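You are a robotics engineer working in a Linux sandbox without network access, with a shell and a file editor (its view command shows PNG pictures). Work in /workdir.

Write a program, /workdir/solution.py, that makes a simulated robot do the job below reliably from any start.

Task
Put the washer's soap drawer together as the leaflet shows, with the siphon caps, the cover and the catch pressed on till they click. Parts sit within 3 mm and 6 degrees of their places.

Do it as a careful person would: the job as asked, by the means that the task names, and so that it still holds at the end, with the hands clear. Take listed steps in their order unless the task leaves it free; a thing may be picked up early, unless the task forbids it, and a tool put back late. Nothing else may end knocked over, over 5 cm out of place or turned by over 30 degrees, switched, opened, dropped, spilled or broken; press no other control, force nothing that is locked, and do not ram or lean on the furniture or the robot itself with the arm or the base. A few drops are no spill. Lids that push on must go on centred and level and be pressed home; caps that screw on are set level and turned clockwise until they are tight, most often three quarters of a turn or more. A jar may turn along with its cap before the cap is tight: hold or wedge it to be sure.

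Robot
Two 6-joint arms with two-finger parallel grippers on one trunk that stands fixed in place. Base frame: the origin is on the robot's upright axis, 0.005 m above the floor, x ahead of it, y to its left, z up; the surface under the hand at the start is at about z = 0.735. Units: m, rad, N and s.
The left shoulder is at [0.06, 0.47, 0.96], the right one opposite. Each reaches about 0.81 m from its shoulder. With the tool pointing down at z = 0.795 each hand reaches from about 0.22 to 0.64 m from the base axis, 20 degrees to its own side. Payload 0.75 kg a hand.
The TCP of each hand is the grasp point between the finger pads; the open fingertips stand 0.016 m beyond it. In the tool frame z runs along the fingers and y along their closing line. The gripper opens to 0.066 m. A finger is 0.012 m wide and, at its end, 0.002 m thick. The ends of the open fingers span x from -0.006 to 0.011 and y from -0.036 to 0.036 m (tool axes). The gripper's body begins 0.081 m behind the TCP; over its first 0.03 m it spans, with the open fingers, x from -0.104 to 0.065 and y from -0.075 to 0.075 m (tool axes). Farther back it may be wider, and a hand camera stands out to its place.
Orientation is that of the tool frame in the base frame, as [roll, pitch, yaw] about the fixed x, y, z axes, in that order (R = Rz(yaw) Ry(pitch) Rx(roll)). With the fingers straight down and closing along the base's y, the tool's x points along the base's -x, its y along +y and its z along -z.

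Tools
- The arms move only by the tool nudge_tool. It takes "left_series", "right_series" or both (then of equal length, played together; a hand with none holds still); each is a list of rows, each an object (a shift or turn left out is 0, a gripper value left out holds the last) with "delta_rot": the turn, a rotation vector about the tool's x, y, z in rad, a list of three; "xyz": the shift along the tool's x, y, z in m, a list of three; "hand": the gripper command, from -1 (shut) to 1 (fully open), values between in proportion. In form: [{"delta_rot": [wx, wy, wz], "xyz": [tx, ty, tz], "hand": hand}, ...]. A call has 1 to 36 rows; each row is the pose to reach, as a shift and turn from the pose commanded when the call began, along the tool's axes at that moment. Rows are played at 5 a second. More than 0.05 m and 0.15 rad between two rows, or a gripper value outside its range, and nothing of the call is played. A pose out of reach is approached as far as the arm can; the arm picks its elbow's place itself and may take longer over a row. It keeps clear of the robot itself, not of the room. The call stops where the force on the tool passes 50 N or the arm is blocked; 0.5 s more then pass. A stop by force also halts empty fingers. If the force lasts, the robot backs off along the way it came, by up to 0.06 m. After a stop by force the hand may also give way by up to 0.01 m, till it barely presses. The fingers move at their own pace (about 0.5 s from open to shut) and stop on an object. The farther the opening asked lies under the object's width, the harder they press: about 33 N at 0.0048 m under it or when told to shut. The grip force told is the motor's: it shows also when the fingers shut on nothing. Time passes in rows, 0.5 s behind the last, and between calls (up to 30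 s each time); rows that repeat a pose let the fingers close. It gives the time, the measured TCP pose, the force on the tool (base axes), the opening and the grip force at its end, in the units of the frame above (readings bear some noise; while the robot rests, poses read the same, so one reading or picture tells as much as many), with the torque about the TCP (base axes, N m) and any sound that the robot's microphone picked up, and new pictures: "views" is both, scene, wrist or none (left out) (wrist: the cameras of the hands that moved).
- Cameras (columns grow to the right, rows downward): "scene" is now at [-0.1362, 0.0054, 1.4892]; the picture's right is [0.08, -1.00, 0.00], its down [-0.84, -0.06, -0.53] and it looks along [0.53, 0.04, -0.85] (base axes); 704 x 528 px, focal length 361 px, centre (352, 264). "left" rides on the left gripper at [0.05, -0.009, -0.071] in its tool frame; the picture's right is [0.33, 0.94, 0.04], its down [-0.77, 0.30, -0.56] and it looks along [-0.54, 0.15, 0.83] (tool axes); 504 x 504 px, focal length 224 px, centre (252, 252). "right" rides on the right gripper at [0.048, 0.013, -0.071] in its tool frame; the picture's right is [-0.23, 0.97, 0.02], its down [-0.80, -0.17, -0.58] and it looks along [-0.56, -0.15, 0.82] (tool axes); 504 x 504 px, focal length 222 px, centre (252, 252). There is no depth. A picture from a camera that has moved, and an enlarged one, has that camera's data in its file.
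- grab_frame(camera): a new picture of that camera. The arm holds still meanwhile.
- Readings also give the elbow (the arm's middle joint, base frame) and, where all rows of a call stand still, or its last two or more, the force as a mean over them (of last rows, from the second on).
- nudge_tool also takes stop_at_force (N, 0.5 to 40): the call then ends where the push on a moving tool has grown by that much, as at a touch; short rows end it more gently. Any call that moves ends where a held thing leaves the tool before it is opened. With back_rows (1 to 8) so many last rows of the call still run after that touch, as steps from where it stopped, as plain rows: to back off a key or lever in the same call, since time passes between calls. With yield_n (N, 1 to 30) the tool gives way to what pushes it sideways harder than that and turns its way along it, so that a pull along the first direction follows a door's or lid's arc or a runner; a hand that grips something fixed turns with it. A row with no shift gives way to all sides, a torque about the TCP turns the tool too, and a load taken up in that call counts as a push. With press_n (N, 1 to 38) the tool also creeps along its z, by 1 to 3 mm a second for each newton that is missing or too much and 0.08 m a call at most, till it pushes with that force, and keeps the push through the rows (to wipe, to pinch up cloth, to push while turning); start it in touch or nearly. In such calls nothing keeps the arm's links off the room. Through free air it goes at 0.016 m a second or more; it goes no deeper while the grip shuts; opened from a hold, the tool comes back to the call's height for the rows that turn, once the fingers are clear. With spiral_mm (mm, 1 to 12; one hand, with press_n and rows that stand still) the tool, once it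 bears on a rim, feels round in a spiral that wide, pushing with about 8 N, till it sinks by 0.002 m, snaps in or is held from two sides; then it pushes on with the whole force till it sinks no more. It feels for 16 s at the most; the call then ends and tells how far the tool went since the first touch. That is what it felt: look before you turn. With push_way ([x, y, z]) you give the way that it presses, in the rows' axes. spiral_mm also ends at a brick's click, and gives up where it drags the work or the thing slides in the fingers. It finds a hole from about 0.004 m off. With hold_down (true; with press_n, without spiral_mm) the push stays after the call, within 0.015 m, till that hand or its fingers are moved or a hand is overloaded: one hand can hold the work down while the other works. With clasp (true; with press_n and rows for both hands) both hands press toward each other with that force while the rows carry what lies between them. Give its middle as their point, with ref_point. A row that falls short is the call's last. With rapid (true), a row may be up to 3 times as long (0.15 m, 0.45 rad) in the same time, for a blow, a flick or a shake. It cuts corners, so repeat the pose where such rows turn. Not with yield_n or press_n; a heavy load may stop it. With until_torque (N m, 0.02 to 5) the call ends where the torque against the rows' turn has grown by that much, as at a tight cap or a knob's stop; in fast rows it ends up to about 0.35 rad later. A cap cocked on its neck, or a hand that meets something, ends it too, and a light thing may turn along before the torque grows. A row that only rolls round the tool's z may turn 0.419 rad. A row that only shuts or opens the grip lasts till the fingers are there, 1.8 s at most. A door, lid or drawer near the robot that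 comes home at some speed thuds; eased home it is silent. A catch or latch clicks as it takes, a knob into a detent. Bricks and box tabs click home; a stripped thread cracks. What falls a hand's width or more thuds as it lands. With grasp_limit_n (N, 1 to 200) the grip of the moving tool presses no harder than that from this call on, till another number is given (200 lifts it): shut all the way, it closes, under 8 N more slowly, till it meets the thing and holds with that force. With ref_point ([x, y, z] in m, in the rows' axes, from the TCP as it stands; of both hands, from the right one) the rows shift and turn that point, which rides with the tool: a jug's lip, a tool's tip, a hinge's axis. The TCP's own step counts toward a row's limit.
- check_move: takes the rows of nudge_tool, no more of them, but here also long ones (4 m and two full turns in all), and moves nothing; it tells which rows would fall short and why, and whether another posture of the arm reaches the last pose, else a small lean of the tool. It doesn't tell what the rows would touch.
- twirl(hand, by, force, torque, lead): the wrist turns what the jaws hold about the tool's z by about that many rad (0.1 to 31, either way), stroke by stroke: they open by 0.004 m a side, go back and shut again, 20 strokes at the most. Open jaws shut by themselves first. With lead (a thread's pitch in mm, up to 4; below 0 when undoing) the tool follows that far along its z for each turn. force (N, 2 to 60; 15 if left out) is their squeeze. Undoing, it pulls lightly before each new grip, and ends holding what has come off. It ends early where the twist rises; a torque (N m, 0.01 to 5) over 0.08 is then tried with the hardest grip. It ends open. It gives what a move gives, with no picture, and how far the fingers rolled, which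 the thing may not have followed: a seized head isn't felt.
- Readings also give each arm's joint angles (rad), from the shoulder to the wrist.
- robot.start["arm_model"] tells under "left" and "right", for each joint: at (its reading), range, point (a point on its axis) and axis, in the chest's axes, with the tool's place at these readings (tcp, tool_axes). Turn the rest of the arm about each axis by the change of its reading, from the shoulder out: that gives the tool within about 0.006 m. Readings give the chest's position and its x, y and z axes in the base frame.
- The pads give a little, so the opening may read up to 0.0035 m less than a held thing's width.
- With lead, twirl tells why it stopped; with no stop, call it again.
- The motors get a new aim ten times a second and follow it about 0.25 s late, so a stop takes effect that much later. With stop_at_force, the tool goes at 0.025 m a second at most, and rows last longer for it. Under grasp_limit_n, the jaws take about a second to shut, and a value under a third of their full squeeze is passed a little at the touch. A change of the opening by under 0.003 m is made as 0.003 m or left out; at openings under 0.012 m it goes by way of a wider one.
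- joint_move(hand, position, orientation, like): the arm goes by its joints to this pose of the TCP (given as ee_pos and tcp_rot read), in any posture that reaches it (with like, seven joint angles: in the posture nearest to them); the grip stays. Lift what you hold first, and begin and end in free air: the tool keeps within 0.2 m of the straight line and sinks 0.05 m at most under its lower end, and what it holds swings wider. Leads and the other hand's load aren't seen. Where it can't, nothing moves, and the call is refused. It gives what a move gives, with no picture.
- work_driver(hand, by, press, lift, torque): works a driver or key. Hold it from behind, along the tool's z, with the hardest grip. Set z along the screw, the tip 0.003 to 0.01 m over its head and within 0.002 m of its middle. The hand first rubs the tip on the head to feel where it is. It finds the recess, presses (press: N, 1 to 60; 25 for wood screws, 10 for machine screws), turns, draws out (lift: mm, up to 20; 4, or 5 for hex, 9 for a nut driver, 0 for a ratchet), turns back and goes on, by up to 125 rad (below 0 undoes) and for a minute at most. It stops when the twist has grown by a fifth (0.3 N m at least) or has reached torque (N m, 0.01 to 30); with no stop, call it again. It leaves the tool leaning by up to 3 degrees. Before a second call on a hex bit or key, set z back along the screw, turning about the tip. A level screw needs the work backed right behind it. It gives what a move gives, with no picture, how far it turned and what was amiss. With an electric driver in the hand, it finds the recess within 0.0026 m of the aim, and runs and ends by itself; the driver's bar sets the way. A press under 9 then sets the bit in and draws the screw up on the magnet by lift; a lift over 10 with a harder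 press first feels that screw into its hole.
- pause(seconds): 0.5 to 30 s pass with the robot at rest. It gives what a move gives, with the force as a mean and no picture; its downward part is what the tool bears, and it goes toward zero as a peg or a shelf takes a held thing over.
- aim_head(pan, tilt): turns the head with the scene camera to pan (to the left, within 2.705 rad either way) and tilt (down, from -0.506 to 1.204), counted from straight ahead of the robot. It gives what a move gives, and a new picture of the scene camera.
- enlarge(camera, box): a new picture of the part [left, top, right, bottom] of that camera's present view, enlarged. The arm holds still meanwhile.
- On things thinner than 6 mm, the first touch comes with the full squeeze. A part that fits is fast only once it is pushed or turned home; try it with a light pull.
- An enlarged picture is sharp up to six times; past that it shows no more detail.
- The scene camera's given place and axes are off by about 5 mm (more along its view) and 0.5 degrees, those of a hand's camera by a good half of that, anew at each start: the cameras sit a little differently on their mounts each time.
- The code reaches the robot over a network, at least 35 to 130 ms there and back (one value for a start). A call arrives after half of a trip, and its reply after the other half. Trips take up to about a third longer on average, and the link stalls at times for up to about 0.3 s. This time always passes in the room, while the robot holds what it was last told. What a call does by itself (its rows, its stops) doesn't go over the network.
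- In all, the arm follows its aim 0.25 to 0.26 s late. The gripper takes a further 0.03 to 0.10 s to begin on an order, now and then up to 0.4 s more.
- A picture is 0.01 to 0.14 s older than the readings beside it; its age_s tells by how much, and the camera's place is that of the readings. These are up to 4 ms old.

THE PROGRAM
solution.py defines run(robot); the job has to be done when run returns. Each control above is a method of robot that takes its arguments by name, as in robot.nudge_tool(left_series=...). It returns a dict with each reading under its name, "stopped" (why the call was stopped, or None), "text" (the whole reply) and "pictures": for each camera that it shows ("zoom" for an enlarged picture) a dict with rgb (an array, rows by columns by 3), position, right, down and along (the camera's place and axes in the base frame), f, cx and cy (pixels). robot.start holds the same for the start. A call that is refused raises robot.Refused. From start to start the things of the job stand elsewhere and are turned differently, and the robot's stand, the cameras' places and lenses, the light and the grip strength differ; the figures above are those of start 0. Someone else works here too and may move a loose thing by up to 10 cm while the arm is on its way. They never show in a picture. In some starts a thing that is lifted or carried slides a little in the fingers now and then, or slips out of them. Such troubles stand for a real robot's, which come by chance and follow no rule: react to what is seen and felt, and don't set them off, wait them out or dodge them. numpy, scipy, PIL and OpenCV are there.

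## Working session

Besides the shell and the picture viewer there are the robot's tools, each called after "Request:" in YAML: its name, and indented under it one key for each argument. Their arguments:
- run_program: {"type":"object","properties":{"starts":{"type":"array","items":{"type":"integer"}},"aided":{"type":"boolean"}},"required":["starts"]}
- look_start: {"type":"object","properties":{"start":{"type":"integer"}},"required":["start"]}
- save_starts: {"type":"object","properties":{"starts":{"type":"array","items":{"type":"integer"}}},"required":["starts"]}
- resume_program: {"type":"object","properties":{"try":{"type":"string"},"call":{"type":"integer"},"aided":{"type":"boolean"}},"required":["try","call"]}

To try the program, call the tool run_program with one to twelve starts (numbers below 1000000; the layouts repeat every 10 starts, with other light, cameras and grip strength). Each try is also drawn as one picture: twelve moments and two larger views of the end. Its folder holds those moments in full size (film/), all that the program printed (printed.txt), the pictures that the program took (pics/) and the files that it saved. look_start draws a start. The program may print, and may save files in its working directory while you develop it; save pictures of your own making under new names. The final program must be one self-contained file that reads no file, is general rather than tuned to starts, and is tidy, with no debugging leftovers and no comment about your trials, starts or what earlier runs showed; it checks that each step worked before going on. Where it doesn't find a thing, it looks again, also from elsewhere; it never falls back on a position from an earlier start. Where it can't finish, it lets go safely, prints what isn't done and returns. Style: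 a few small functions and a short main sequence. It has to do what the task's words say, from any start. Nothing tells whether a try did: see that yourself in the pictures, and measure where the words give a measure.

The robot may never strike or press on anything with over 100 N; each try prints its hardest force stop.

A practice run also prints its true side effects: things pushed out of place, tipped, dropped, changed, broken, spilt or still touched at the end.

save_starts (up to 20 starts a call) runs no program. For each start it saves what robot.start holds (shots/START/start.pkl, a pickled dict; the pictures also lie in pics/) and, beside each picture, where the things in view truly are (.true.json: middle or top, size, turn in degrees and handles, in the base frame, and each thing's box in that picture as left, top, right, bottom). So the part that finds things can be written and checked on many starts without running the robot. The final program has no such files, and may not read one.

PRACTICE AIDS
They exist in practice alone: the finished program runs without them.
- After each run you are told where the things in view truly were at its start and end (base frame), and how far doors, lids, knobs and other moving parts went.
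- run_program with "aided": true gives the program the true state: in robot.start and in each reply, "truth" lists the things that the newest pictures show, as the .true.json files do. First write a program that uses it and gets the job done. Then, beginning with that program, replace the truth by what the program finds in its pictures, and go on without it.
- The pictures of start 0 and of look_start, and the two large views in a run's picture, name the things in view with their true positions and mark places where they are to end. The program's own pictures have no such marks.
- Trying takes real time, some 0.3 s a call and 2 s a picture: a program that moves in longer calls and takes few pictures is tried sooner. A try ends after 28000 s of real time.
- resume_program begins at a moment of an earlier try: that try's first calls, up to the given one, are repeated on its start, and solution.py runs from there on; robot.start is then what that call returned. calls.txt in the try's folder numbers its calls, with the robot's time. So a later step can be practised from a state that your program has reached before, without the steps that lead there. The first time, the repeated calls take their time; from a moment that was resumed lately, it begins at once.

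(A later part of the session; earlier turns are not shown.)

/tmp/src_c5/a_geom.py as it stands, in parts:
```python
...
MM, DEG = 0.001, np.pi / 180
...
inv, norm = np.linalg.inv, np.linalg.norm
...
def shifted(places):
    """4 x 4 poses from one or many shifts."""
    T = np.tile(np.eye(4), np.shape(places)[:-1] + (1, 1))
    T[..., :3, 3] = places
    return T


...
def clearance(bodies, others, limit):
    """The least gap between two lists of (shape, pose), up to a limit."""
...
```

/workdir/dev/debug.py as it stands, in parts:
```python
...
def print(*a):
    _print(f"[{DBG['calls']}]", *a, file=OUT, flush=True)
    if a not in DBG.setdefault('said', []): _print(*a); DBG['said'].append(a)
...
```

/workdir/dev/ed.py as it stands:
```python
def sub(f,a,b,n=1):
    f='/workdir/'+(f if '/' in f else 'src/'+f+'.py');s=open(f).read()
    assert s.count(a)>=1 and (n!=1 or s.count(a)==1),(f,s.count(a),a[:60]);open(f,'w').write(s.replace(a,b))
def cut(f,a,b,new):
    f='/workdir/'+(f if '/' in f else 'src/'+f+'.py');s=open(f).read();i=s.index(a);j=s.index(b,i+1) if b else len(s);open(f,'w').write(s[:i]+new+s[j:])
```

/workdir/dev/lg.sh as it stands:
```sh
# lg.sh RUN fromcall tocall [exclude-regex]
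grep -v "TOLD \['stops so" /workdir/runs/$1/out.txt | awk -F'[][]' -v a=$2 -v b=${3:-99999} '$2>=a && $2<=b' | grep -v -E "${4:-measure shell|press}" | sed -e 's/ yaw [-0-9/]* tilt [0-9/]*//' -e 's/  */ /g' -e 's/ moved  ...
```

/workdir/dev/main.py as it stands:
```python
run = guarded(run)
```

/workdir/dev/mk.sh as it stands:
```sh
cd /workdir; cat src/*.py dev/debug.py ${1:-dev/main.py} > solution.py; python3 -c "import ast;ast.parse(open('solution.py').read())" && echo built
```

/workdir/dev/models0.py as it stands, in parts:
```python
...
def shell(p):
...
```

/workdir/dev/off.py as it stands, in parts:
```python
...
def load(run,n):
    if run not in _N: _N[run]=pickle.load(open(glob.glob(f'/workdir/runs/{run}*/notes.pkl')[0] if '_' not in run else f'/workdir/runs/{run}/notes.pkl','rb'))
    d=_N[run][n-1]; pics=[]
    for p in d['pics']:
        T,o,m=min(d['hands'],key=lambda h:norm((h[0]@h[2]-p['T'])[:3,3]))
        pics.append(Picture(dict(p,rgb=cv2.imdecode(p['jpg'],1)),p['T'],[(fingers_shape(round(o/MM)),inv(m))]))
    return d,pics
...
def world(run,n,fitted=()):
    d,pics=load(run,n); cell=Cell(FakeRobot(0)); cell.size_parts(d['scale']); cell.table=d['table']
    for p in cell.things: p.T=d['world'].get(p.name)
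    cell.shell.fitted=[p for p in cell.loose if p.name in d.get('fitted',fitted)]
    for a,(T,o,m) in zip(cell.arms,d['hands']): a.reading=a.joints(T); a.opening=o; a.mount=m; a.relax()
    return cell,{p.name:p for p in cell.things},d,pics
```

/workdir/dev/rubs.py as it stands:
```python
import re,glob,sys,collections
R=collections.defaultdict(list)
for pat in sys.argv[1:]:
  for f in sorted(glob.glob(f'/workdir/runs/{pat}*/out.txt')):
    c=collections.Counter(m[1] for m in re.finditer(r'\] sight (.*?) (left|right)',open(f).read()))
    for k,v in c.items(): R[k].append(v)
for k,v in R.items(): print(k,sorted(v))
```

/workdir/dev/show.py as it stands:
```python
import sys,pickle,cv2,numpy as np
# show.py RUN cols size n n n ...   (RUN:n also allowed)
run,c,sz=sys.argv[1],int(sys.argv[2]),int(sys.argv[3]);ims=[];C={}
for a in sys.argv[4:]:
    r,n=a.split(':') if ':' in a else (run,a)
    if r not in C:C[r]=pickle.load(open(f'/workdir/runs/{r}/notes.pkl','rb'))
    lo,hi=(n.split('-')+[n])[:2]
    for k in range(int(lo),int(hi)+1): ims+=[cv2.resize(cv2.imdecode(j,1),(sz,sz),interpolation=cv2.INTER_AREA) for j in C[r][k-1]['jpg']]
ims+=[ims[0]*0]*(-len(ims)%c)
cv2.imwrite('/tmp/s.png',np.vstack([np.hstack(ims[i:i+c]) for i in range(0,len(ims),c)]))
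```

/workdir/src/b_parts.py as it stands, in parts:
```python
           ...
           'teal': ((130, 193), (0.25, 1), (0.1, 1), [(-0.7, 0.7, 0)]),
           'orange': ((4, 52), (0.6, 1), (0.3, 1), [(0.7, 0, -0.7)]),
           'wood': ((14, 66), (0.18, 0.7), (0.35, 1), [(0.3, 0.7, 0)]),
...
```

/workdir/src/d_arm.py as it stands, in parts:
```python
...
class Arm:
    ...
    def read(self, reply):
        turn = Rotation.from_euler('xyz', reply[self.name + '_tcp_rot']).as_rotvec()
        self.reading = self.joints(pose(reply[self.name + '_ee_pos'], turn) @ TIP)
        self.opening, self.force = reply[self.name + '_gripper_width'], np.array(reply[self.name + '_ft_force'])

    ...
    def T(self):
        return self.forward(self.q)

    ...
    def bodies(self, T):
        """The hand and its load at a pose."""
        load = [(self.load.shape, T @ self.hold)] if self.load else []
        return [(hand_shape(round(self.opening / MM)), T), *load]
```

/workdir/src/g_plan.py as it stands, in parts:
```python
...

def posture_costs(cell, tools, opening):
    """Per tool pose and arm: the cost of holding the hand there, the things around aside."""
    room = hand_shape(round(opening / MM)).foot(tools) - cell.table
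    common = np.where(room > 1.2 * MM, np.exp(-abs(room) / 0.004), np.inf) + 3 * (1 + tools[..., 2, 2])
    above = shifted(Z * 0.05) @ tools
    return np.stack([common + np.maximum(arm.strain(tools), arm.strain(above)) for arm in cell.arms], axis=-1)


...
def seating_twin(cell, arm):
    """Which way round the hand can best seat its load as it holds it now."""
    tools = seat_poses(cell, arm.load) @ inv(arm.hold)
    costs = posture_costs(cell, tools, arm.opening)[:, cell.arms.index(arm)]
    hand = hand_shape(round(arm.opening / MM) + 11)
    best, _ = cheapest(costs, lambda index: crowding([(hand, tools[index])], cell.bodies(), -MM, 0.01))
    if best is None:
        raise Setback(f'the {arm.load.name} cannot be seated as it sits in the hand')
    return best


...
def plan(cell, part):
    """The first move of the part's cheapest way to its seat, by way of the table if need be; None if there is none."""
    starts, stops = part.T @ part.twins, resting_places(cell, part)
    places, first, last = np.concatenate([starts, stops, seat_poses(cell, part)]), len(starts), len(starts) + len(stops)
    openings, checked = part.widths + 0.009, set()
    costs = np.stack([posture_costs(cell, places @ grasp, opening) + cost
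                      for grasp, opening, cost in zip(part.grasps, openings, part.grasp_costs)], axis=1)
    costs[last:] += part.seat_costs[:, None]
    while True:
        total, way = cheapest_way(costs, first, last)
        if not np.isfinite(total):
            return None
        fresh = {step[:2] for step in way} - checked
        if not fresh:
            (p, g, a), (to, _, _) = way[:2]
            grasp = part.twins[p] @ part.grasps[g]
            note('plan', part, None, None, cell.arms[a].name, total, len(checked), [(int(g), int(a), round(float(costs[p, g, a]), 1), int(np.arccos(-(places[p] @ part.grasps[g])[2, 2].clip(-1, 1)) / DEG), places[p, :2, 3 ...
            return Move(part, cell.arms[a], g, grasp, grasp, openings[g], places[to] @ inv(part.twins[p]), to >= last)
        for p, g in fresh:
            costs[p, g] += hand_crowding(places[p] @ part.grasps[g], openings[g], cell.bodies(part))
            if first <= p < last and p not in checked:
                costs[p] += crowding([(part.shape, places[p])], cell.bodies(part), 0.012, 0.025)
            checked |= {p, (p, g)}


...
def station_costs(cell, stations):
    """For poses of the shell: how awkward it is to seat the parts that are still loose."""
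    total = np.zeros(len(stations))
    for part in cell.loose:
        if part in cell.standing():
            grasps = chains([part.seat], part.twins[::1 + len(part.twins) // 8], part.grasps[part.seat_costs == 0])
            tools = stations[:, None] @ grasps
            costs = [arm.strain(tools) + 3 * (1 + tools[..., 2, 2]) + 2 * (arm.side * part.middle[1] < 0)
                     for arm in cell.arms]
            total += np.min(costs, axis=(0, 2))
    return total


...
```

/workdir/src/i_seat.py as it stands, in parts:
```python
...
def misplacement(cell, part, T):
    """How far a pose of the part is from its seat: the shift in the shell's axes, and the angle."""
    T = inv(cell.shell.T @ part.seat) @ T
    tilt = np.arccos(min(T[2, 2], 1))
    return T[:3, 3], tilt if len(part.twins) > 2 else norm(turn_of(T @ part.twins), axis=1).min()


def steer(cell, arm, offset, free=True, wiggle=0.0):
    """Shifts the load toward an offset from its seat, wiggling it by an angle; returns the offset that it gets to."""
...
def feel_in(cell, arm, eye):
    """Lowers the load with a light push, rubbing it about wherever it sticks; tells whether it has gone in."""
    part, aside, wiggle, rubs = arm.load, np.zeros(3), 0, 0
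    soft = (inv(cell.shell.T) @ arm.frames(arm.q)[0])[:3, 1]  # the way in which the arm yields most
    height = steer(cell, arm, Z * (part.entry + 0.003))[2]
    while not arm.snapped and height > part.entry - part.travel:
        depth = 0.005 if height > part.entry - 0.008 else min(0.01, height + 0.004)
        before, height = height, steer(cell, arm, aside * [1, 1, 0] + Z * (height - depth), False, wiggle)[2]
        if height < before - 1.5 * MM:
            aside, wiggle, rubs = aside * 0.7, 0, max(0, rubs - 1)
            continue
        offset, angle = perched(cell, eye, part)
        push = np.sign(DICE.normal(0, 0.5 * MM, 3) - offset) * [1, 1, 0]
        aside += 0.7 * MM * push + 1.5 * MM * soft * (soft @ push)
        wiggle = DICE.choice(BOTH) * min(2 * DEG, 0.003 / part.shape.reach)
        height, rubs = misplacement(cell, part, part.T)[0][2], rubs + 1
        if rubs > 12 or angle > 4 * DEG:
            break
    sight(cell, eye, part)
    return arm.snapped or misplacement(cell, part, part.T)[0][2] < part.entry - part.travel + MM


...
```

```bash
cd /workdir && python3 - <<'E'
exec(open('/workdir/dev/ed.py').read())
sub('b_parts',"[(0.7, 0, -0.7)]","[(1, 0, -1), (1, -1, 0), (0.5, 0.5, 0)]")
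sub('i_seat',"""    height = steer(cell, arm, Z * (part.entry + 0.003))[2]
""","""    height = steer(cell, arm, Z * (part.entry + 0.003))[2]
    top = arm.T[2, 3]
""")
sub('i_seat',"""    return arm.snapped or misplacement(cell, part, part.T)[0][2] < part.entry - part.travel + MM""",
"""    seen_in = misplacement(cell, part, part.T)[0][2] < part.entry - part.travel + 1.5 * MM
    return arm.snapped or seen_in and top - arm.T[2, 3] > part.travel - MM""")
E
grep -l "truly" runs/038_start57/* 2>/dev/null; grep -h -B2 -E "shell has moved|rear cap does not" runs/038_start57/out.txt | cut -c1-150; grep -h -E "^\[[0-9]*\] calibrated" runs/038_start177/out.txt | sed -e 's/  */ /g'; python3 dev/rubs.py 038; for f in runs/03[138]*/out.txt; do echo -n "$(grep 'plan catch' $f | tail -1 | sed 's/.*(\([0-9]*\), [01], [0-9.]*, \([0-9]*\),.*/\1,\2/'):$(grep -c 'sight catch' $f) "; done
```

```text
[159] plan rear cap right 6.03 29 [(3, 0, 4.7, 41, [0.58, -0.38]), (3, 0, 1.3, 44, [0.3, 0.0])]
[162] #49 measure rear cap 0.83/112 err[ 4  6 -3] yaw 63/66 tilt 84/84 moved [-6.57 -7.46 -0.42] [-0.98  0.8  14.06]
[162] Setback: the rear cap does not lie as planned.
--
[636] steer  [ 0.    0.   93.06] [58.9 15.3 68.2  5.1 -2.5 -2.9] [ 3.9 -5.5  7.1]
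[639] #214 measure shell 0.88/668 err[-1  4 -1] yaw 109/108 tilt 0/0 moved [12.23 23.48 -0.33] [-0.06  0.01  0.8 ]
[639] Setback: the shell has moved.
[37] calibrated [ 1.46 -0.29 0.25 -2.11 -0.99 -0.11 -0.76 -0.52 0.86 2.98 1.87 -0.61] [ 1.04 0.55 -0.01 0.75 1.21] [ 0.57 0.35 0.68 1.28 0.58 0.76 0.49 4.53 3.54 3.41 3.7 24.67 29.19 27.01]
[75] calibrated [ 1.34 0.54 -0.53 -2.1 -1.12 -0.1 -0.18 0.42 -0.19 2.98 1.77 -0.09] [ 1.05 0.59 -0.02 0.75 1.21] [0.82 0.57 0.67 2.03 0.52 0.28 0.7 0.3 0.54 0.51 0.32 0.42 0.71 0.79]
rear cap [6, 6, 6, 6, 6, 6, 6, 6, 8, 11]
front cap [6, 6, 6, 6, 6, 6, 6, 6, 6, 7]
cover [6, 6, 6, 6, 6, 7, 7, 7, 7, 9]
comb [5, 5, 5, 5, 5, 5, 5, 5, 9, 9]
gate [5, 5, 5, 5, 5, 5, 5, 5, 5, 5]
catch [6, 6, 7, 7, 9, 9, 10, 10, 23]
front [5, 5, 5, 5, 5, 8, 26, 29]
18,45:12 79,44:12 30,44:9 :0 24,0:6 25,0:19 65,60:8 27,15:6 :0 25,0:25 19,44:7 23,14:18 17,60:6 18,45:6 66,44:7 19,45:6 29,29:6 25,0:6 :0 65,59:7 18,44:6 24,0:9 30,45:7 27,14:7 28,29:0 35,74:9 27,15:6 25,0:10 25,0:23 24,0:10 
```

```bash
cd /workdir && W=110 sh dev/lg.sh 038_start57 560 640 "measure" | awk 'NR<14 || NR>52 || NR%4<2'; grep -c "sight catch" runs/038*/out.txt | awk -F: '$2>15';  grep -c "sight front [lr]" runs/038*/out.txt | awk -F: '$2>15'
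```

```text
[562] sight front right [11.7 3.3 61.4 0.9 0.3 0.5] [1. -0.5 -2.] TRUE [10.4 1.9 61.4]
[565] sight front right [8.8 2.2 69.5 1.6 1.2 0.1] [-1.5 1.7 -4.7] TRUE [6.7 -1. 71.4]
[568] sight front right [11.9 6.5 61.6 0.8 0.2 0.1] [5.1 -5.2 4.5] TRUE [10. 5.4 61.4]
[569] steer [0. 0. 66.06] [18. 9.9 64.2 1. -0.8 0.2] [-7.9 8.8 -2.2]
[570] steer [0. 0. 59.17] [12.5 9. 60.8 1.1 -0.1 -0.2] [-4.9 4.8 17.]
[571] steer [0. 0. 55.79] [19.5 12.4 61.3 1.8 -1.4 -0.] [-2.2 1.7 9.3]
[573] sight front right [13.6 10. 61.8 1.4 0.1 -0.2] [-2.2 1.7 9.3] TRUE [11.8 9.2 61.4]
[574] steer [-0.44 -1.14 56.8] [22.4 13.3 61.5 2.3 -1.3 -0.1] [-0.4 1. 13.4]
[576] sight front right [13.8 10.1 61.9 2.3 0.2 -0.2] [-0.4 1. 13.4] TRUE [11.6 8.2 61.4]
[577] steer [-0.87 -2.28 56.9] [23.9 12.8 61.7 3.4 -1.5 -0.4] [4.4 -2.6 17.7]
[579] sight front right [13.8 10.1 62.2 3.9 0.2 -0.2] [4.4 -2.6 17.7] TRUE [12.2 6.6 61.4]
[580] steer [-1.31 -3.42 57.21] [23.3 13.7 61.9 4.8 -1.6 -0.1] [1. -0.1 12.8]
[582] sight front right [13.9 9.3 62.4 5.7 0.2 0.4] [1. -0.1 12.8] TRUE [12.1 5.6 61.4]
[588] sight front right [18.1 12.1 69.9 7.3 -0.6 0.2] [-3.5 4.8 -3.8] TRUE [16.3 6.3 68.4]
[591] sight front right [18.8 11.2 65.2 0.9 -1.6 1.2] [6.4 -6.5 2.6] TRUE [16.8 10.5 64.4]
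[596] steer [0. 0. 54.42] [19.7 8.3 58.8 1.4 -1.5 1.] [-4.7 11. 25.6]
[598] sight front right [18.7 6.3 61.6 1.2 -0. 0.9] [-4.7 11. 25.6] TRUE [18. 5.2 61.4]
[602] steer [-0.86 -2.32 56.58] [26.8 12.5 61.2 2.3 -1.6 1.1] [2.5 -1. 19.8]
[604] sight front right [18.5 6.4 63. 2.5 -0. 0.9] [2.5 -1. 19.8] TRUE [19.9 3.9 61.4]
[608] steer [-1.72 -4.63 56.88] [29.6 9.6 58.9 3.5 -2. 1.2] [5. -3.6 18.7]
[609] steer [-1.2 -3.24 53.94] [34.9 11.5 57.5 4. -3.1 1.7] [3.1 0.2 17.4]
[614] sight front right [22.9 10.7 62.2 3.6 0.1 0.2] [0. 5.2 17.5] TRUE [21.2 8. 61.4]
[615] steer [-2.06 -5.56 57.24] [36.4 6.4 61.6 4.3 -1.9 0.6] [7. -4.7 23.4]
[620] steer [0. 0. 93.06] [50. 7.2 63.5 6.7 -4.3 0.4] [11.3 -6.3 -2.4]
[623] sight front right [28.5 5.3 61.1 6. -0. -2.7] [11.3 -6.3 -2.4] TRUE [25.9 5.6 61.4]
[630] steer [0. 0. 66.06] [43.7 29.4 65.9 4.3 -1.7 -4.1] [-4.8 0.9 23.3]
[631] steer [0. 0. 60.94] [42.8 18.8 65.1 3.4 -1.3 -3.8] [-8. 3.7 33.5]
[636] steer [0. 0. 93.06] [58.9 15.3 68.2 5.1 -2.5 -2.9] [3.9 -5.5 7.1]
[639] Setback: the shell has moved.
runs/038_start59/out.txt:23
runs/038_start172/out.txt:26
runs/038_start57/out.txt:29
```

```bash
cd /workdir && W=220 sh dev/lg.sh 038_start57 515 562 "measure shell" | tail -12; sed -n '563,564p' runs/038_start57/calls.txt | cut -c1-200; cat > /tmp/t.py <<'E'
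import pickle,numpy as np,glob
np.set_printoptions(precision=2,suppress=True,linewidth=200)
for f in sorted(glob.glob('/workdir/runs/03[138]*/moves.pkl')):
    M=pickle.load(open(f,'rb')); B=[(i,m) for i,m in enumerate(M) if m[1] and abs(m[7]-m[8]).max()>.02]
    if B: print(f[14:-10],len(B),len(M))
    for i,m in B[:2 if '57' not in f else 5]: print('   ',i,m[0],m[2],m[7],(m[8]-m[7]))
E
python3 /tmp/t.py | cut -c1-140 | tail -60
```

```text
[540] station 1.06 1.06
[540] plan front left 4.78 4 [(8, 1, 1.2, 15, [0.46, 0.36]), (8, 1, 3.6, 14, [0.47, -0.01])]
[545] #160 measure front 0.85/193 err[-3 6 2]
[545] #161 measure front 0.60/133 err[-5 8 -2]
[547] #162 measure front 0.83/193 err[-3 5 1]
[547] #163 measure front 0.58/126 err[-8 8 -4]
[552] at grasp front [-0.2 0.43 1.1]
[553] closed front 18.1 27.9
[555] #164 measure front 0.80/157 err[-2 5 1]
[558] #165 measure front 0.77/155 err[1 1 -3]
[562] #167 measure front 0.84/247 err[0 6 -2]
[562] sight front right [11.7 3.3 61.4 0.9 0.3 0.5] [1. -0.5 -2.] TRUE [10.4 1.9 61.4]
563 993.7 s nudge_tool
564 993.7 s enlarge
033_start43 20 259
    19 right 33 [-0.09 -0.01  1.6   0.02  1.44 -1.48] [-0.02 -0.01  0.    0.02 -0.   -0.02]
    21 left 33 [0.1  0.01 1.6  0.03 1.51 1.55] [ 0.02 -0.01  0.02 -0.03 -0.02  0.03]
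033_start48 6 232
    21 left 32 [ 0.1  -0.01  1.61  0.    1.52  1.78] [ 0.01 -0.01  0.01 -0.02 -0.01  0.02]
    27 right 26 [-0.12 -0.01  1.61  0.05  1.51  1.72] [ 0.   -0.02  0.02 -0.   -0.02  0.  ]
033_start50 10 228
    9 right 25 [-0.1  -0.    1.6   0.    1.5   1.62] [-0.02 -0.01  0.01  0.02 -0.01 -0.02]
    24 right 31 [-0.28  0.9   0.9  -0.32  0.91 -2.52] [ 0.    0.02 -0.02  0.01  0.01 -0.01]
033_start51 15 218
    9 right 27 [-0.1  -0.    1.6   0.    1.5  -0.97] [-0.01 -0.01  0.01  0.02 -0.01 -0.01]
    14 left 33 [-1.13  0.83  1.04  0.59  0.85 -2.34] [-0.   -0.    0.02  0.02 -0.01 -0.01]
033_start52 18 245
    9 right 26 [-0.1  -0.    1.6   0.    1.5  -0.07] [-0.01  0.    0.    0.02 -0.01 -0.02]
    10 left 24 [-0.79  0.65  1.13 -0.39  0.94 -1.08] [ 0.    0.02 -0.01 -0.    0.01 -0.  ]
033_start53 22 228
    9 right 37 [-0.1   0.    1.6  -0.    1.5  -1.12] [-0.01  0.01 -0.    0.02 -0.01 -0.02]
    17 left 28 [0.1  0.   1.6  0.03 1.51 0.61] [ 0.02 -0.    0.02 -0.02 -0.02  0.02]
033_start54 14 247
    5 right 26 [-0.1  -0.    1.6   0.    1.5   1.45] [-0.02 -0.02  0.02  0.02 -0.03 -0.02]
    10 left 28 [ 0.1  -0.    1.6  -0.    1.5   0.87] [ 0.02 -0.01  0.01 -0.02 -0.01  0.03]
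033_start55 56 394
    17 left 24 [ 0.1   0.    1.6  -0.    1.5  -0.72] [ 0.02 -0.    0.01 -0.03 -0.02  0.03]
    19 right 32 [-0.09  0.    1.6  -0.03  1.49 -1.52] [-0.01 -0.01  0.01  0.02 -0.01 -0.01]
033_start56 11 230
    4 right 13 [ 0.61  0.79  1.13  0.41  0.91 -2.13] [-0.    0.    0.    0.02  0.   -0.02]
    9 right 24 [-0.1   0.    1.6   0.    1.5   0.19] [-0.02 -0.01  0.01  0.02 -0.01 -0.02]
038_start120 19 229
    9 right 25 [-0.1   0.    1.6  -0.    1.5   0.99] [-0.01 -0.02  0.02  0.02 -0.01 -0.01]
    19 right 23 [-0.11 -0.    1.6   0.01  1.53  0.76] [-0.   -0.01  0.01  0.02 -0.01 -0.01]
038_start164 15 233
    13 right 32 [-0.1  -0.    1.6   0.    1.5  -0.45] [-0.02 -0.01  0.02  0.02 -0.02 -0.02]
    21 left 28 [ 0.11 -0.01  1.6  -0.    1.49 -0.16] [ 0.02  0.    0.01 -0.02 -0.01  0.03]
038_start172 19 281
    7 right 10 [ 1.26  0.49  1.41 -0.63  1.05  1.43] [ 0.    0.03 -0.   -0.   -0.    0.01]
    19 right 32 [-0.14 -0.02  1.61  0.09  1.54 -1.78] [-0.02 -0.01  0.01  0.02 -0.01 -0.02]
038_start177 22 304
    7 right 11 [ 1.09  0.53  1.38 -0.6   0.76  1.85] [ 0.01 -0.    0.01 -0.02  0.    0.02]
    26 right 26 [-0.1  -0.    1.6   0.    1.5  -1.17] [-0.02 -0.02  0.02  0.02 -0.01 -0.01]
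038_start178 8 235
    9 right 22 [-0.1  -0.    1.6   0.    1.5   0.51] [-0.01 -0.01  0.02  0.02 -0.02 -0.02]
    35 left 38 [ 0.1  -0.01  1.61  0.    1.51  1.6 ] [ 0.03 -0.01  0.02 -0.03 -0.01  0.03]
038_start55 29 268
    12 right 25 [ 0.99  0.59  1.3  -0.29  0.99  1.38] [ 0.01 -0.    0.01 -0.02 -0.01  0.01]
    16 left 30 [-1.09  0.81  0.98  0.56  0.96  1.58] [ 0.    0.02 -0.02 -0.01  0.02  0.02]
038_start57 30 306
    9 right 25 [-0.1  -0.    1.6   0.    1.5  -0.52] [-0.01 -0.02  0.02  0.02 -0.01 -0.  ]
    16 left 18 [-1.05  0.7   1.38  1.    0.7   0.95] [ 0.   -0.01  0.   -0.02  0.    0.02]
    17 left 30 [ 0.11 -0.01  1.6  -0.05  1.46  0.98] [ 0.01 -0.01  0.02 -0.02 -0.02  0.01]
    18 right 32 [ 1.19  0.8   1.03 -1.14  1.18 -1.61] [-0.    0.    0.02 -0.   -0.01  0.01]
    22 right 31 [ 1.08  0.49  1.36 -0.66  1.05 -1.48] [-0.01  0.02 -0.02  0.    0.01 -0.01]
038_start58 11 234
    0 left 27 [ 0.1   0.    1.6   0.    1.5  -0.92] [ 0.01 -0.01  0.01 -0.02 -0.01  0.01]
    17 left 27 [ 0.1  -0.01  1.61 -0.    1.51  0.88] [ 0.02 -0.02  0.02 -0.02 -0.01  0.01]
038_start59 11 292
    13 left 15 [-0.65  0.7   1.44 -1.07  0.69 -2.02] [ 0.    0.   -0.   -0.01  0.01  0.02]
    20 right 32 [-0.1   0.01  1.6  -0.04  1.53 -1.9 ] [-0.01 -0.01  0.01  0.02 -0.01 -0.01]
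038_start61 16 248
    6 right 25 [ 0.95  0.62  1.33 -0.29  1.01  0.95] [ 0.01 -0.    0.01 -0.02 -0.01  0.01]
    9 right 24 [-0.1   0.    1.6   0.    1.5  -0.05] [-0.01 -0.    0.01  0.02 -0.01 -0.01]
```

```bash
cd /workdir && cat > /tmp/t.py <<'E'
exec(open('/workdir/dev/off.py').read())
M=pickle.load(open('runs/038_start57/moves.pkl','rb'))
B=[(i,m) for i,m in enumerate(M) if i>235 and m[0]=='left' and abs(m[7]-m[8]).max()>.02]
for i,m in B[:7]: print(i,m[0],m[1],m[2],m[7],(m[8]-m[7]))
cell,P,d,pics=world('038_start57',167); print([a.q for a in cell.arms],[a.T[:3,3] for a in cell.arms], cell.shell.T[:3,3])
print(clearance(cell.arms[0].bodies(cell.arms[0].T),cell.arms[1].bodies(cell.arms[1].T),.3))
E
python3 /tmp/t.py; ls runs/038_start57/film; python3 dev/show.py 038_start57 3 330 165 166
```

```text
242 left True 39 [-0.8   1.23  0.18 -0.19  1.5  -2.56] [-0.    0.04 -0.04  0.01  0.02  0.  ]
245 left True 2 [-0.83  1.24  0.18 -0.13  1.57 -2.58] [-0.    0.02 -0.04  0.    0.02 -0.  ]
246 left True 2 [-0.83  1.25  0.18 -0.13  1.59 -2.59] [-0.   -0.03  0.02  0.01 -0.01 -0.  ]
247 left False 3 [-0.83  1.27  0.18 -0.12  1.59 -2.59] [ 0.   -0.01 -0.04 -0.01  0.    0.01]
248 left False 4 [-0.83  1.27  0.18 -0.12  1.62 -2.59] [ 0.   -0.02 -0.04 -0.01  0.    0.01]
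249 left False 15 [-0.83  1.27  0.18 -0.12  1.65 -2.59] [ 0.   -0.03 -0.02 -0.01 -0.01  0.  ]
250 left False 15 [-0.83  1.28  0.18 -0.12  1.69 -2.59] [ 0.   -0.02 -0.04 -0.01  0.    0.01]
[array([0.39, 0.76, 1.39, 1.05, 1.32, 0.05]), array([-0.8 ,  1.27,  0.14, -0.12,  1.56, -2.57])] [array([ 0.41, -0.13,  0.9 ]), array([ 0.48, -0.  ,  0.89])] [ 0.36 -0.03  0.75]
0.047531342242346314
00_0s.png
01_44s.png
02_98s.png
03_127s.png
04_192s.png
05_278s.png
06_384s.png
07_532s.png
08_739s.png
09_869s.png
10_1026s.png
11_1195s.png
```

View /tmp/s.png

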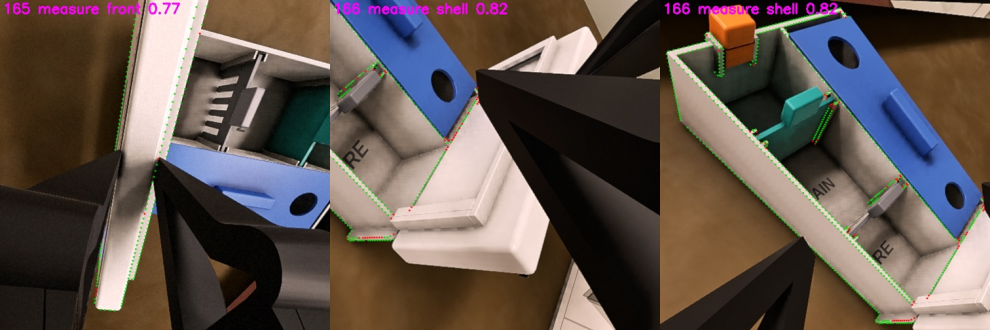

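```bash
cd /workdir && python3 - <<'E'
exec(open('/workdir/dev/ed.py').read())
sub('g_plan','''def posture_costs(cell, tools, opening):
    """Per tool pose and arm: the cost of holding the hand there, the things around aside."""''','''def posture_costs(cell, tools, opening, rise=0.05):
    """Per tool pose and arm: the cost of holding the hand there and of raising it, the things around aside."""''')
sub('g_plan',"above = shifted(Z * 0.05) @ tools","above = shifted(Z * rise) @ tools")
sub('g_plan',"""    openings, checked = part.widths + 0.009, set()
    costs = np.stack([posture_costs(cell, places @ grasp, opening) + cost""","""    openings, checked = part.widths + 0.009, set()
    rises = np.where(np.arange(len(places)) < last, 0.05, part.travel + 0.04)[:, None]
    costs = np.stack([posture_costs(cell, places @ grasp, opening, rises) + cost""")
sub('g_plan',"""    costs = posture_costs(cell, tools, arm.opening)[:, cell.arms.index(arm)]
    hand =""","""    costs = posture_costs(cell, tools, arm.opening, arm.load.travel + 0.025)[:, cell.arms.index(arm)]
    hand =""")
sub('g_plan',"            tools = stations[:, None] @ grasps\n","            tools = shifted(Z * (part.entry + 0.02)) @ stations[:, None] @ grasps\n")
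sub('i_seat',"""    height = steer(cell, arm, Z * (part.entry + 0.003))[2]
    top = arm.T[2, 3]
""","""    *beside, height = steer(cell, arm, Z * (part.entry + 0.003))
    if norm(beside) > 0.005:
        return False
    top = arm.T[2, 3]
""")
E
grep -E "sight front [lr]|Setback" runs/038_start172/out.txt | sed -e 's/  */ /g' | cut -c1-110 | awk 'NR%2==0'; grep -E "sight catch|Setback" runs/038_start59/out.txt | sed -e 's/  */ /g' | cut -c1-110 | awk 'NR%2==0'
```

```text
[534] sight front right [-6.6 -1.2 90.9 -4. 2.1 0.5] [ 13.6 -13.6 -0.7] TRUE [-3.8 -0.1 90. ]
[540] sight front right [-4.9 2.6 73. -0.2 -0.2 -0.5] [ 13.7 -12.6 -0.9] TRUE [-3.5 3.9 70. ]
[547] sight front right [-1.8 -0.4 67. -0.3 0.1 -0.8] [ 9.7 -8.4 -0.4] TRUE [-0.8 -0.3 65. ]
[553] sight front right [-0. 3.4 65.3 0.3 0.1 -0.6] [-10. 9.1 -1.9] TRUE [ 0.5 3.7 64. ]
[559] sight front right [-1. 1.9 68.3 0. 0.1 -0.8] [-11. 11.2 -3.5] TRUE [ 0.3 1.7 66. ]
[566] sight front right [ 0.3 -0.6 64.9 0.1 -0.4 -0.8] [-9.5 9.1 -2.2] TRUE [-1. -0.4 63. ]
[572] sight front right [-1.5 0.5 67. 0.4 -0.2 -0.7] [-8.1 8.9 -1.8] TRUE [-1.9 0.7 65. ]
[578] sight front right [-2.2 1. 65.8 0.1 0. -0.6] [ 11.7 -10.8 -0.7] TRUE [-1.9 0.7 64. ]
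[584] sight front right [-0.3 -1.3 64.7 0.2 -0.7 -0.3] [-0.7 0.8 0.7] TRUE [-1.1 -1.4 63. ]
[590] sight front right [-0.8 3.4 98.9 0.5 -0.7 -0.6] [-5.4 4.9 -2.9] TRUE [-1.8 2.7 96. ]
[596] sight front right [-1.2 2.1 74.1 -0.1 -0. -0.1] [ 12.6 -12.5 -1.9] TRUE [-1.8 1.7 72. ]
[605] sight front right [-1. -1.5 66.4 -0.4 -0.3 -0.1] [ 7.6 -7.9 -0.6] TRUE [-2.1 -1.3 64. ]
[622] sight front right [-0.4 -0.5 -1.8 0.1 0. 0.4] [ 1.5 -1.3 1.9] TRUE [-0.7 0.7 -1. ]
[517] sight catch right [-1.2 -1.5 45.2 -1.5 -1.1 0.5] [0.6 0.5 2.9] TRUE [-1.4 -2.4 43.7]
[523] sight catch right [-0.4 0.2 27. -0.3 0.2 0.8] [-2.7 -5.2 0.1] TRUE [ 1.6 -2.4 21.7]
[530] sight catch right [ 1.4 -0.7 21.4 -0.6 -1. 0.2] [-0.3 1.8 1.2] TRUE [ 1.6 -3.4 15.7]
[536] sight catch right [ 0.9 0.4 21.2 -0.9 -0.8 0.9] [1. 5.8 3.5] TRUE [ 2.6 -1.4 16.7]
[543] sight catch right [-1.3 2.2 19.5 -0.5 -0.5 0.7] [-4.6 -6.8 12.8] TRUE [-0.4 -0.4 13.7]
[549] sight catch right [-1.2 1.8 19.6 -0.5 -1. 2.3] [-2.9 -1.3 12.3] TRUE [-1.3 -1. 13.7]
[555] sight catch right [-1. 1.5 19.5 -0.4 -0.6 2.7] [-4.2 -5.1 13.8] TRUE [-0.3 -0.6 13.7]
[561] sight catch right [-0.9 1. 19.3 -0.3 -0.9 3.7] [-3.4 -2.2 14.1] TRUE [ 1.7 -1.6 13.7]
[566] sight catch right [-0.8 0.7 19.2 -0.5 -1. 4.8] [-1.8 -0.8 12.4] TRUE [-0.2 -2.2 13.7]
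[572] sight catch right [ 0.5 -2. 36.2 0.3 -0.3 -1.1] [0.1 1.4 2.7] TRUE [ 1.9 -4.1 30.7]
[581] sight catch right [-1. 0.2 8.6 -0.5 -0.4 1.3] [0. 1. 1.9] TRUE [-0.2 -2.2 3.7]
[598] sight catch right [ 0.2 -0. -0.5 0.1 -0.3 -0.7] [ 1. 2.1 -3. ] TRUE [-1.2 -1.2 -1.3]
```

```bash
cd /workdir && python3 - <<'E'
exec(open('/workdir/dev/ed.py').read())
sub('i_seat',"aside * [1, 1, 0] + Z * (height - depth)","aside + Z * (height - depth)")
sub('i_seat',"aside += 0.7 * MM * push + 1.5 * MM * soft * (soft @ push)","aside += MM * (0.7 * push + 1.5 * soft * (soft @ push) - Z * (arm.force[2] < 1.5))")
E
sh dev/mk.sh
```

```text
built
```

Request:
run_program:
  starts: [55,178,62,63,64,65,66,67,68,69]
  aided: true

```text
start 55: the program ran to its end; ended at 938 s after 520 calls; force stops 0; side effects: none; picture: runs/039_start55/film.png
truly, at the start (base frame, m): soap drawer shell middle [0.5, -0.073, 0.772], turned 68.0 degrees; liquid gate middle [0.338, -0.315, 0.786], turned -85.0 degrees; powder comb middle [0.413, -0.303, 0.786], turned 96.0 degrees; drawer front middle [0.528, 0.296, 0.782], turned 83.0 degrees; siphon cap middle [0.593, -0.262, 0.754], turned -6.0 degrees; siphon cap middle [0.594, -0.411, 0.754], turned -38.0 degrees; softener cover middle [0.565, 0.095, 0.756], turned -108.0 degrees; drawer catch middle [0.633, -0.168, 0.75], turned 170.0 degrees; slotted board middle [0.389, -0.343, 0.756], turned -84.0 degrees
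truly, at the end (base frame, m): soap drawer shell middle [0.35, -0.054, 0.772], turned 158.0 degrees; liquid gate middle [0.361, -0.11, 0.781], turned -22.0 degrees; powder comb middle [0.391, -0.039, 0.781], turned -22.0 degrees; drawer front middle [0.391, 0.046, 0.782], turned 158.0 degrees; siphon cap middle [0.299, -0.084, 0.771], turned -31.0 degrees; siphon cap middle [0.335, 0.006, 0.771], turned 145.0 degrees; softener cover middle [0.317, -0.039, 0.805], turned 158.0 degrees; drawer catch middle [0.342, -0.159, 0.8], turned -22.0 degrees; slotted board middle [0.389, -0.343, 0.756], turned -84.0 degrees
The soap drawer is assembled.

start 178: the program ran to its end; ended at 1115 s after 571 calls; force stops 0; side effects: none; picture: runs/039_start178/film.png
truly, at the start (base frame, m): soap drawer shell middle [0.548, 0.033, 0.771], turned 95.0 degrees; liquid gate middle [0.484, -0.208, 0.786], turned 101.0 degrees; powder comb middle [0.523, -0.202, 0.786], turned 99.0 degrees; drawer front middle [0.432, 0.297, 0.781], turned 15.0 degrees; siphon cap middle [0.582, -0.1, 0.749], turned 63.0 degrees; siphon cap middle [0.415, -0.275, 0.749], turned -175.0 degrees; softener cover middle [0.522, 0.171, 0.751], turned -84.0 degrees; drawer catch middle [0.398, -0.222, 0.745], turned 129.0 degrees; slotted board middle [0.524, -0.244, 0.751], turned -79.0 degrees
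truly, at the end (base frame, m): soap drawer shell middle [0.409, -0.018, 0.771], turned 97.0 degrees; liquid gate middle [0.36, -0.06, 0.78], turned 97.0 degrees; powder comb middle [0.446, -0.049, 0.78], turned 97.0 degrees; drawer front middle [0.532, -0.004, 0.781], turned 97.0 degrees; siphon cap middle [0.351, 0.017, 0.768], turned -78.0 degrees; softener cover middle [0.405, 0.023, 0.808], turned -83.0 degrees; drawer catch middle [0.301, -0.068, 0.801], turned -83.0 degrees; slotted board middle [0.522, -0.244, 0.751], turned -79.0 degrees
Setback: the shell has moved.
Setback: the front does not lie as planned.
The soap drawer is assembled.

start 62: the program ran to its end; ended at 1086 s after 577 calls; force stops 0; side effects: none; picture: runs/039_start62/film.png
truly, at the start (base frame, m): soap drawer shell middle [0.482, -0.026, 0.774], turned 94.0 degrees; liquid gate middle [0.409, -0.236, 0.79], turned 85.0 degrees; powder comb middle [0.469, -0.249, 0.79], turned 89.0 degrees; drawer front middle [0.67, 0.178, 0.785], turned -97.0 degrees; siphon cap middle [0.614, -0.354, 0.752], turned -88.0 degrees; siphon cap middle [0.511, -0.321, 0.761], turned 88.0 degrees; softener cover middle [0.406, 0.126, 0.755], turned 95.0 degrees; drawer catch middle [0.644, -0.123, 0.748], turned -175.0 degrees; slotted board middle [0.455, -0.291, 0.755], turned -93.0 degrees
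truly, at the end (base frame, m): soap drawer shell middle [0.356, -0.043, 0.774], turned 93.0 degrees; liquid gate middle [0.304, -0.083, 0.784], turned 93.0 degrees; powder comb middle [0.392, -0.077, 0.784], turned 93.0 degrees; drawer front middle [0.482, -0.036, 0.785], turned 94.0 degrees; siphon cap middle [0.299, -0.004, 0.772], turned -87.0 degrees; softener cover middle [0.355, 0.0, 0.812], turned 93.0 degrees; drawer catch middle [0.243, -0.086, 0.805], turned -87.0 degrees; slotted board middle [0.455, -0.291, 0.755], turned -93.0 degrees
Setback: the front does not lie as planned.
The soap drawer is assembled.

start 63: the program ran to its end; ended at 975 s after 516 calls; force stops 0; side effects: none; picture: runs/039_start63/film.png
truly, at the start (base frame, m): soap drawer shell middle [0.419, 0.102, 0.766], turned -81.0 degrees; liquid gate middle [0.459, -0.048, 0.782], turned 109.0 degrees; powder comb middle [0.418, -0.072, 0.782], turned 96.0 degrees; drawer front middle [0.597, 0.518, 0.776], turned 18.0 degrees; siphon cap middle [0.718, -0.205, 0.745], turned -35.0 degrees; siphon cap middle [0.407, -0.286, 0.744], turned -123.0 degrees; softener cover middle [0.661, 0.262, 0.747], turned 73.0 degrees; drawer catch middle [0.533, -0.277, 0.74], turned 113.0 degrees; slotted board middle [0.454, -0.111, 0.747], turned -84.0 degrees
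truly, at the end (base frame, m): soap drawer shell middle [0.421, 0.11, 0.766], turned -79.0 degrees; liquid gate middle [0.466, 0.156, 0.775], turned 101.0 degrees; powder comb middle [0.381, 0.139, 0.775], turned -79.0 degrees; drawer front middle [0.299, 0.087, 0.776], turned -79.0 degrees; siphon cap middle [0.372, 0.059, 0.764], turned -157.0 degrees; siphon cap middle [0.481, 0.079, 0.764], turned 3.0 degrees; softener cover middle [0.427, 0.069, 0.803], turned 101.0 degrees; drawer catch middle [0.526, 0.167, 0.797], turned -79.0 degrees
Setback: the comb does not lie as planned.
The soap drawer is assembled.

start 64: the program ran to its end; ended at 994 s after 579 calls; force stops 0; side effects: none; picture: runs/039_start64/film.png
truly, at the start (base frame, m): soap drawer shell middle [0.421, 0.024, 0.778], turned 88.0 degrees; liquid gate middle [0.431, -0.17, 0.793], turned 108.0 degrees; powder comb middle [0.471, -0.147, 0.793], turned 115.0 degrees; drawer front middle [0.602, 0.305, 0.788], turned 108.0 degrees; siphon cap middle [0.405, -0.264, 0.762], turned -102.0 degrees; siphon cap middle [0.431, -0.084, 0.757], turned 107.0 degrees; softener cover middle [0.457, 0.323, 0.76], turned -30.0 degrees; drawer catch middle [0.607, -0.111, 0.753], turned 102.0 degrees; slotted board middle [0.46, -0.197, 0.76], turned -65.0 degrees
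truly, at the end (base frame, m): soap drawer shell middle [0.35, 0.026, 0.778], turned 117.0 degrees; liquid gate middle [0.32, -0.027, 0.787], turned 117.0 degrees; powder comb middle [0.395, 0.011, 0.787], turned 117.0 degrees; drawer front middle [0.456, 0.08, 0.788], turned 117.0 degrees; softener cover middle [0.333, 0.063, 0.814], turned -63.0 degrees; drawer catch middle [0.269, -0.054, 0.808], turned 117.0 degrees; slotted board middle [0.458, -0.199, 0.76], turned -65.0 degrees
Setback: the front does not lie as planned.
The soap drawer is assembled.

start 65: the program ran to its end; ended at 897 s after 512 calls; force stops 0; side effects: none; picture: runs/039_start65/film.png
truly, at the start (base frame, m): soap drawer shell middle [0.5, -0.073, 0.772], turned 68.0 degrees; liquid gate middle [0.338, -0.315, 0.786], turned -85.0 degrees; powder comb middle [0.413, -0.303, 0.786], turned 96.0 degrees; drawer front middle [0.528, 0.296, 0.782], turned 83.0 degrees; siphon cap middle [0.592, -0.257, 0.754], turned -6.0 degrees; siphon cap middle [0.591, -0.414, 0.754], turned -38.0 degrees; softener cover middle [0.565, 0.095, 0.756], turned -108.0 degrees; drawer catch middle [0.633, -0.168, 0.75], turned 170.0 degrees; slotted board middle [0.389, -0.343, 0.756], turned -84.0 degrees
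truly, at the end (base frame, m): soap drawer shell middle [0.35, -0.055, 0.772], turned 159.0 degrees; liquid gate middle [0.362, -0.109, 0.781], turned -21.0 degrees; powder comb middle [0.39, -0.038, 0.781], turned -21.0 degrees; drawer front middle [0.39, 0.047, 0.782], turned 159.0 degrees; siphon cap middle [0.334, 0.005, 0.771], turned -34.0 degrees; siphon cap middle [0.299, -0.085, 0.771], turned -73.0 degrees; softener cover middle [0.316, -0.04, 0.805], turned 159.0 degrees; drawer catch middle [0.344, -0.159, 0.8], turned -21.0 degrees; slotted board middle [0.389, -0.343, 0.756], turned -84.0 degrees
Setback: the catch does not lie as planned.
The soap drawer is assembled.

start 66: the program ran to its end; ended at 990 s after 585 calls; force stops 0; side effects: none; picture: runs/039_start66/film.png
truly, at the start (base frame, m): soap drawer shell middle [0.486, -0.012, 0.762], turned -1.0 degrees; liquid gate middle [0.456, -0.308, 0.777], turned 98.0 degrees; powder comb middle [0.494, -0.285, 0.777], turned 87.0 degrees; drawer front middle [0.665, 0.259, 0.772], turned 77.0 degrees; siphon cap middle [0.383, -0.334, 0.743], turned -124.0 degrees; siphon cap middle [0.593, -0.29, 0.743], turned -135.0 degrees; softener cover middle [0.49, 0.295, 0.745], turned 138.0 degrees; drawer catch middle [0.502, -0.447, 0.738], turned -171.0 degrees; slotted board middle [0.5, -0.325, 0.745], turned -83.0 degrees
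truly, at the end (base frame, m): soap drawer shell middle [0.345, -0.071, 0.762], turned 29.0 degrees; liquid gate middle [0.292, -0.045, 0.771], turned 29.0 degrees; powder comb middle [0.331, -0.113, 0.771], turned 29.0 degrees; drawer front middle [0.4, -0.169, 0.772], turned 29.0 degrees; siphon cap middle [0.403, -0.098, 0.76], turned -163.0 degrees; siphon cap middle [0.354, -0.01, 0.76], turned -148.0 degrees; softener cover middle [0.378, -0.054, 0.796], turned -151.0 degrees; drawer catch middle [0.265, 0.003, 0.79], turned 28.0 degrees; slotted board middle [0.5, -0.325, 0.745], turned -83.0 degrees
The soap drawer is assembled.

start 67: the program ran to its end; ended at 987 s after 542 calls; force stops 0; side effects: none; picture: runs/039_start67/film.png
truly, at the start (base frame, m): soap drawer shell middle [0.549, -0.011, 0.781], turned 69.0 degrees; liquid gate middle [0.544, -0.208, 0.796], turned 44.0 degrees; powder comb middle [0.58, -0.234, 0.796], turned 33.0 degrees; drawer front middle [0.464, 0.357, 0.791], turned 150.0 degrees; siphon cap middle [0.578, -0.319, 0.765], turned -33.0 degrees; siphon cap middle [0.653, -0.174, 0.76], turned 31.0 degrees; softener cover middle [0.401, 0.153, 0.762], turned 93.0 degrees; drawer catch middle [0.599, 0.19, 0.755], turned 114.0 degrees; slotted board middle [0.536, -0.259, 0.762], turned -136.0 degrees
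truly, at the end (base frame, m): soap drawer shell middle [0.401, -0.028, 0.781], turned 100.0 degrees; liquid gate middle [0.356, -0.072, 0.79], turned 100.0 degrees; powder comb middle [0.44, -0.057, 0.79], turned 100.0 degrees; drawer front middle [0.522, -0.007, 0.791], turned 100.0 degrees; siphon cap middle [0.449, 0.022, 0.779], turned -111.0 degrees; siphon cap middle [0.342, 0.004, 0.779], turned -110.0 degrees; softener cover middle [0.396, 0.013, 0.817], turned -80.0 degrees; drawer catch middle [0.297, -0.082, 0.811], turned 100.0 degrees; slotted board middle [0.536, -0.259, 0.762], turned -136.0 degrees
The soap drawer is assembled.

start 68: the program ran to its end; ended at 909 s after 548 calls; force stops 0; side effects: none; picture: runs/039_start68/film.png
truly, at the start (base frame, m): soap drawer shell middle [0.548, 0.033, 0.771], turned 95.0 degrees; liquid gate middle [0.484, -0.208, 0.786], turned 101.0 degrees; powder comb middle [0.523, -0.202, 0.786], turned 99.0 degrees; drawer front middle [0.432, 0.297, 0.781], turned 15.0 degrees; siphon cap middle [0.583, -0.094, 0.749], turned 45.0 degrees; siphon cap middle [0.417, -0.275, 0.749], turned 179.0 degrees; softener cover middle [0.522, 0.171, 0.751], turned -84.0 degrees; drawer catch middle [0.398, -0.222, 0.745], turned 129.0 degrees; slotted board middle [0.524, -0.244, 0.751], turned -79.0 degrees
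truly, at the end (base frame, m): soap drawer shell middle [0.344, -0.026, 0.771], turned 96.0 degrees; liquid gate middle [0.295, -0.069, 0.78], turned -84.0 degrees; powder comb middle [0.381, -0.058, 0.78], turned 96.0 degrees; drawer front middle [0.466, -0.013, 0.781], turned 96.0 degrees; siphon cap middle [0.286, 0.009, 0.768], turned -119.0 degrees; softener cover middle [0.34, 0.015, 0.808], turned -83.0 degrees; drawer catch middle [0.235, -0.075, 0.801], turned -83.0 degrees; slotted board middle [0.523, -0.244, 0.751], turned -79.0 degrees
The soap drawer is assembled.

start 69: the program ran to its end; ended at 1044 s after 566 calls; force stops 0; side effects: none; picture: runs/039_start69/film.png
truly, at the start (base frame, m): soap drawer shell middle [0.438, -0.07, 0.774], turned 91.0 degrees; liquid gate middle [0.544, -0.312, 0.789], turned 80.0 degrees; powder comb middle [0.605, -0.323, 0.789], turned 80.0 degrees; drawer front middle [0.624, 0.291, 0.784], turned 7.0 degrees; siphon cap middle [0.637, -0.164, 0.753], turned 22.0 degrees; siphon cap middle [0.425, -0.458, 0.753], turned -54.0 degrees; softener cover middle [0.444, 0.092, 0.755], turned -92.0 degrees; drawer catch middle [0.598, -0.022, 0.748], turned -81.0 degrees; slotted board middle [0.567, -0.358, 0.755], turned -100.0 degrees
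truly, at the end (base frame, m): soap drawer shell middle [0.322, -0.078, 0.774], turned 91.0 degrees; liquid gate middle [0.27, -0.115, 0.783], turned -89.0 degrees; powder comb middle [0.356, -0.112, 0.783], turned 91.0 degrees; drawer front middle [0.443, -0.076, 0.784], turned 91.0 degrees; siphon cap middle [0.268, -0.038, 0.772], turned -69.0 degrees; siphon cap middle [0.377, -0.036, 0.772], turned -57.0 degrees; softener cover middle [0.322, -0.037, 0.81], turned -89.0 degrees; drawer catch middle [0.211, -0.116, 0.804], turned 91.0 degrees; slotted board middle [0.566, -0.358, 0.755], turned -100.0 degrees
Setback: the cover is not where it was.
The soap drawer is assembled.
```

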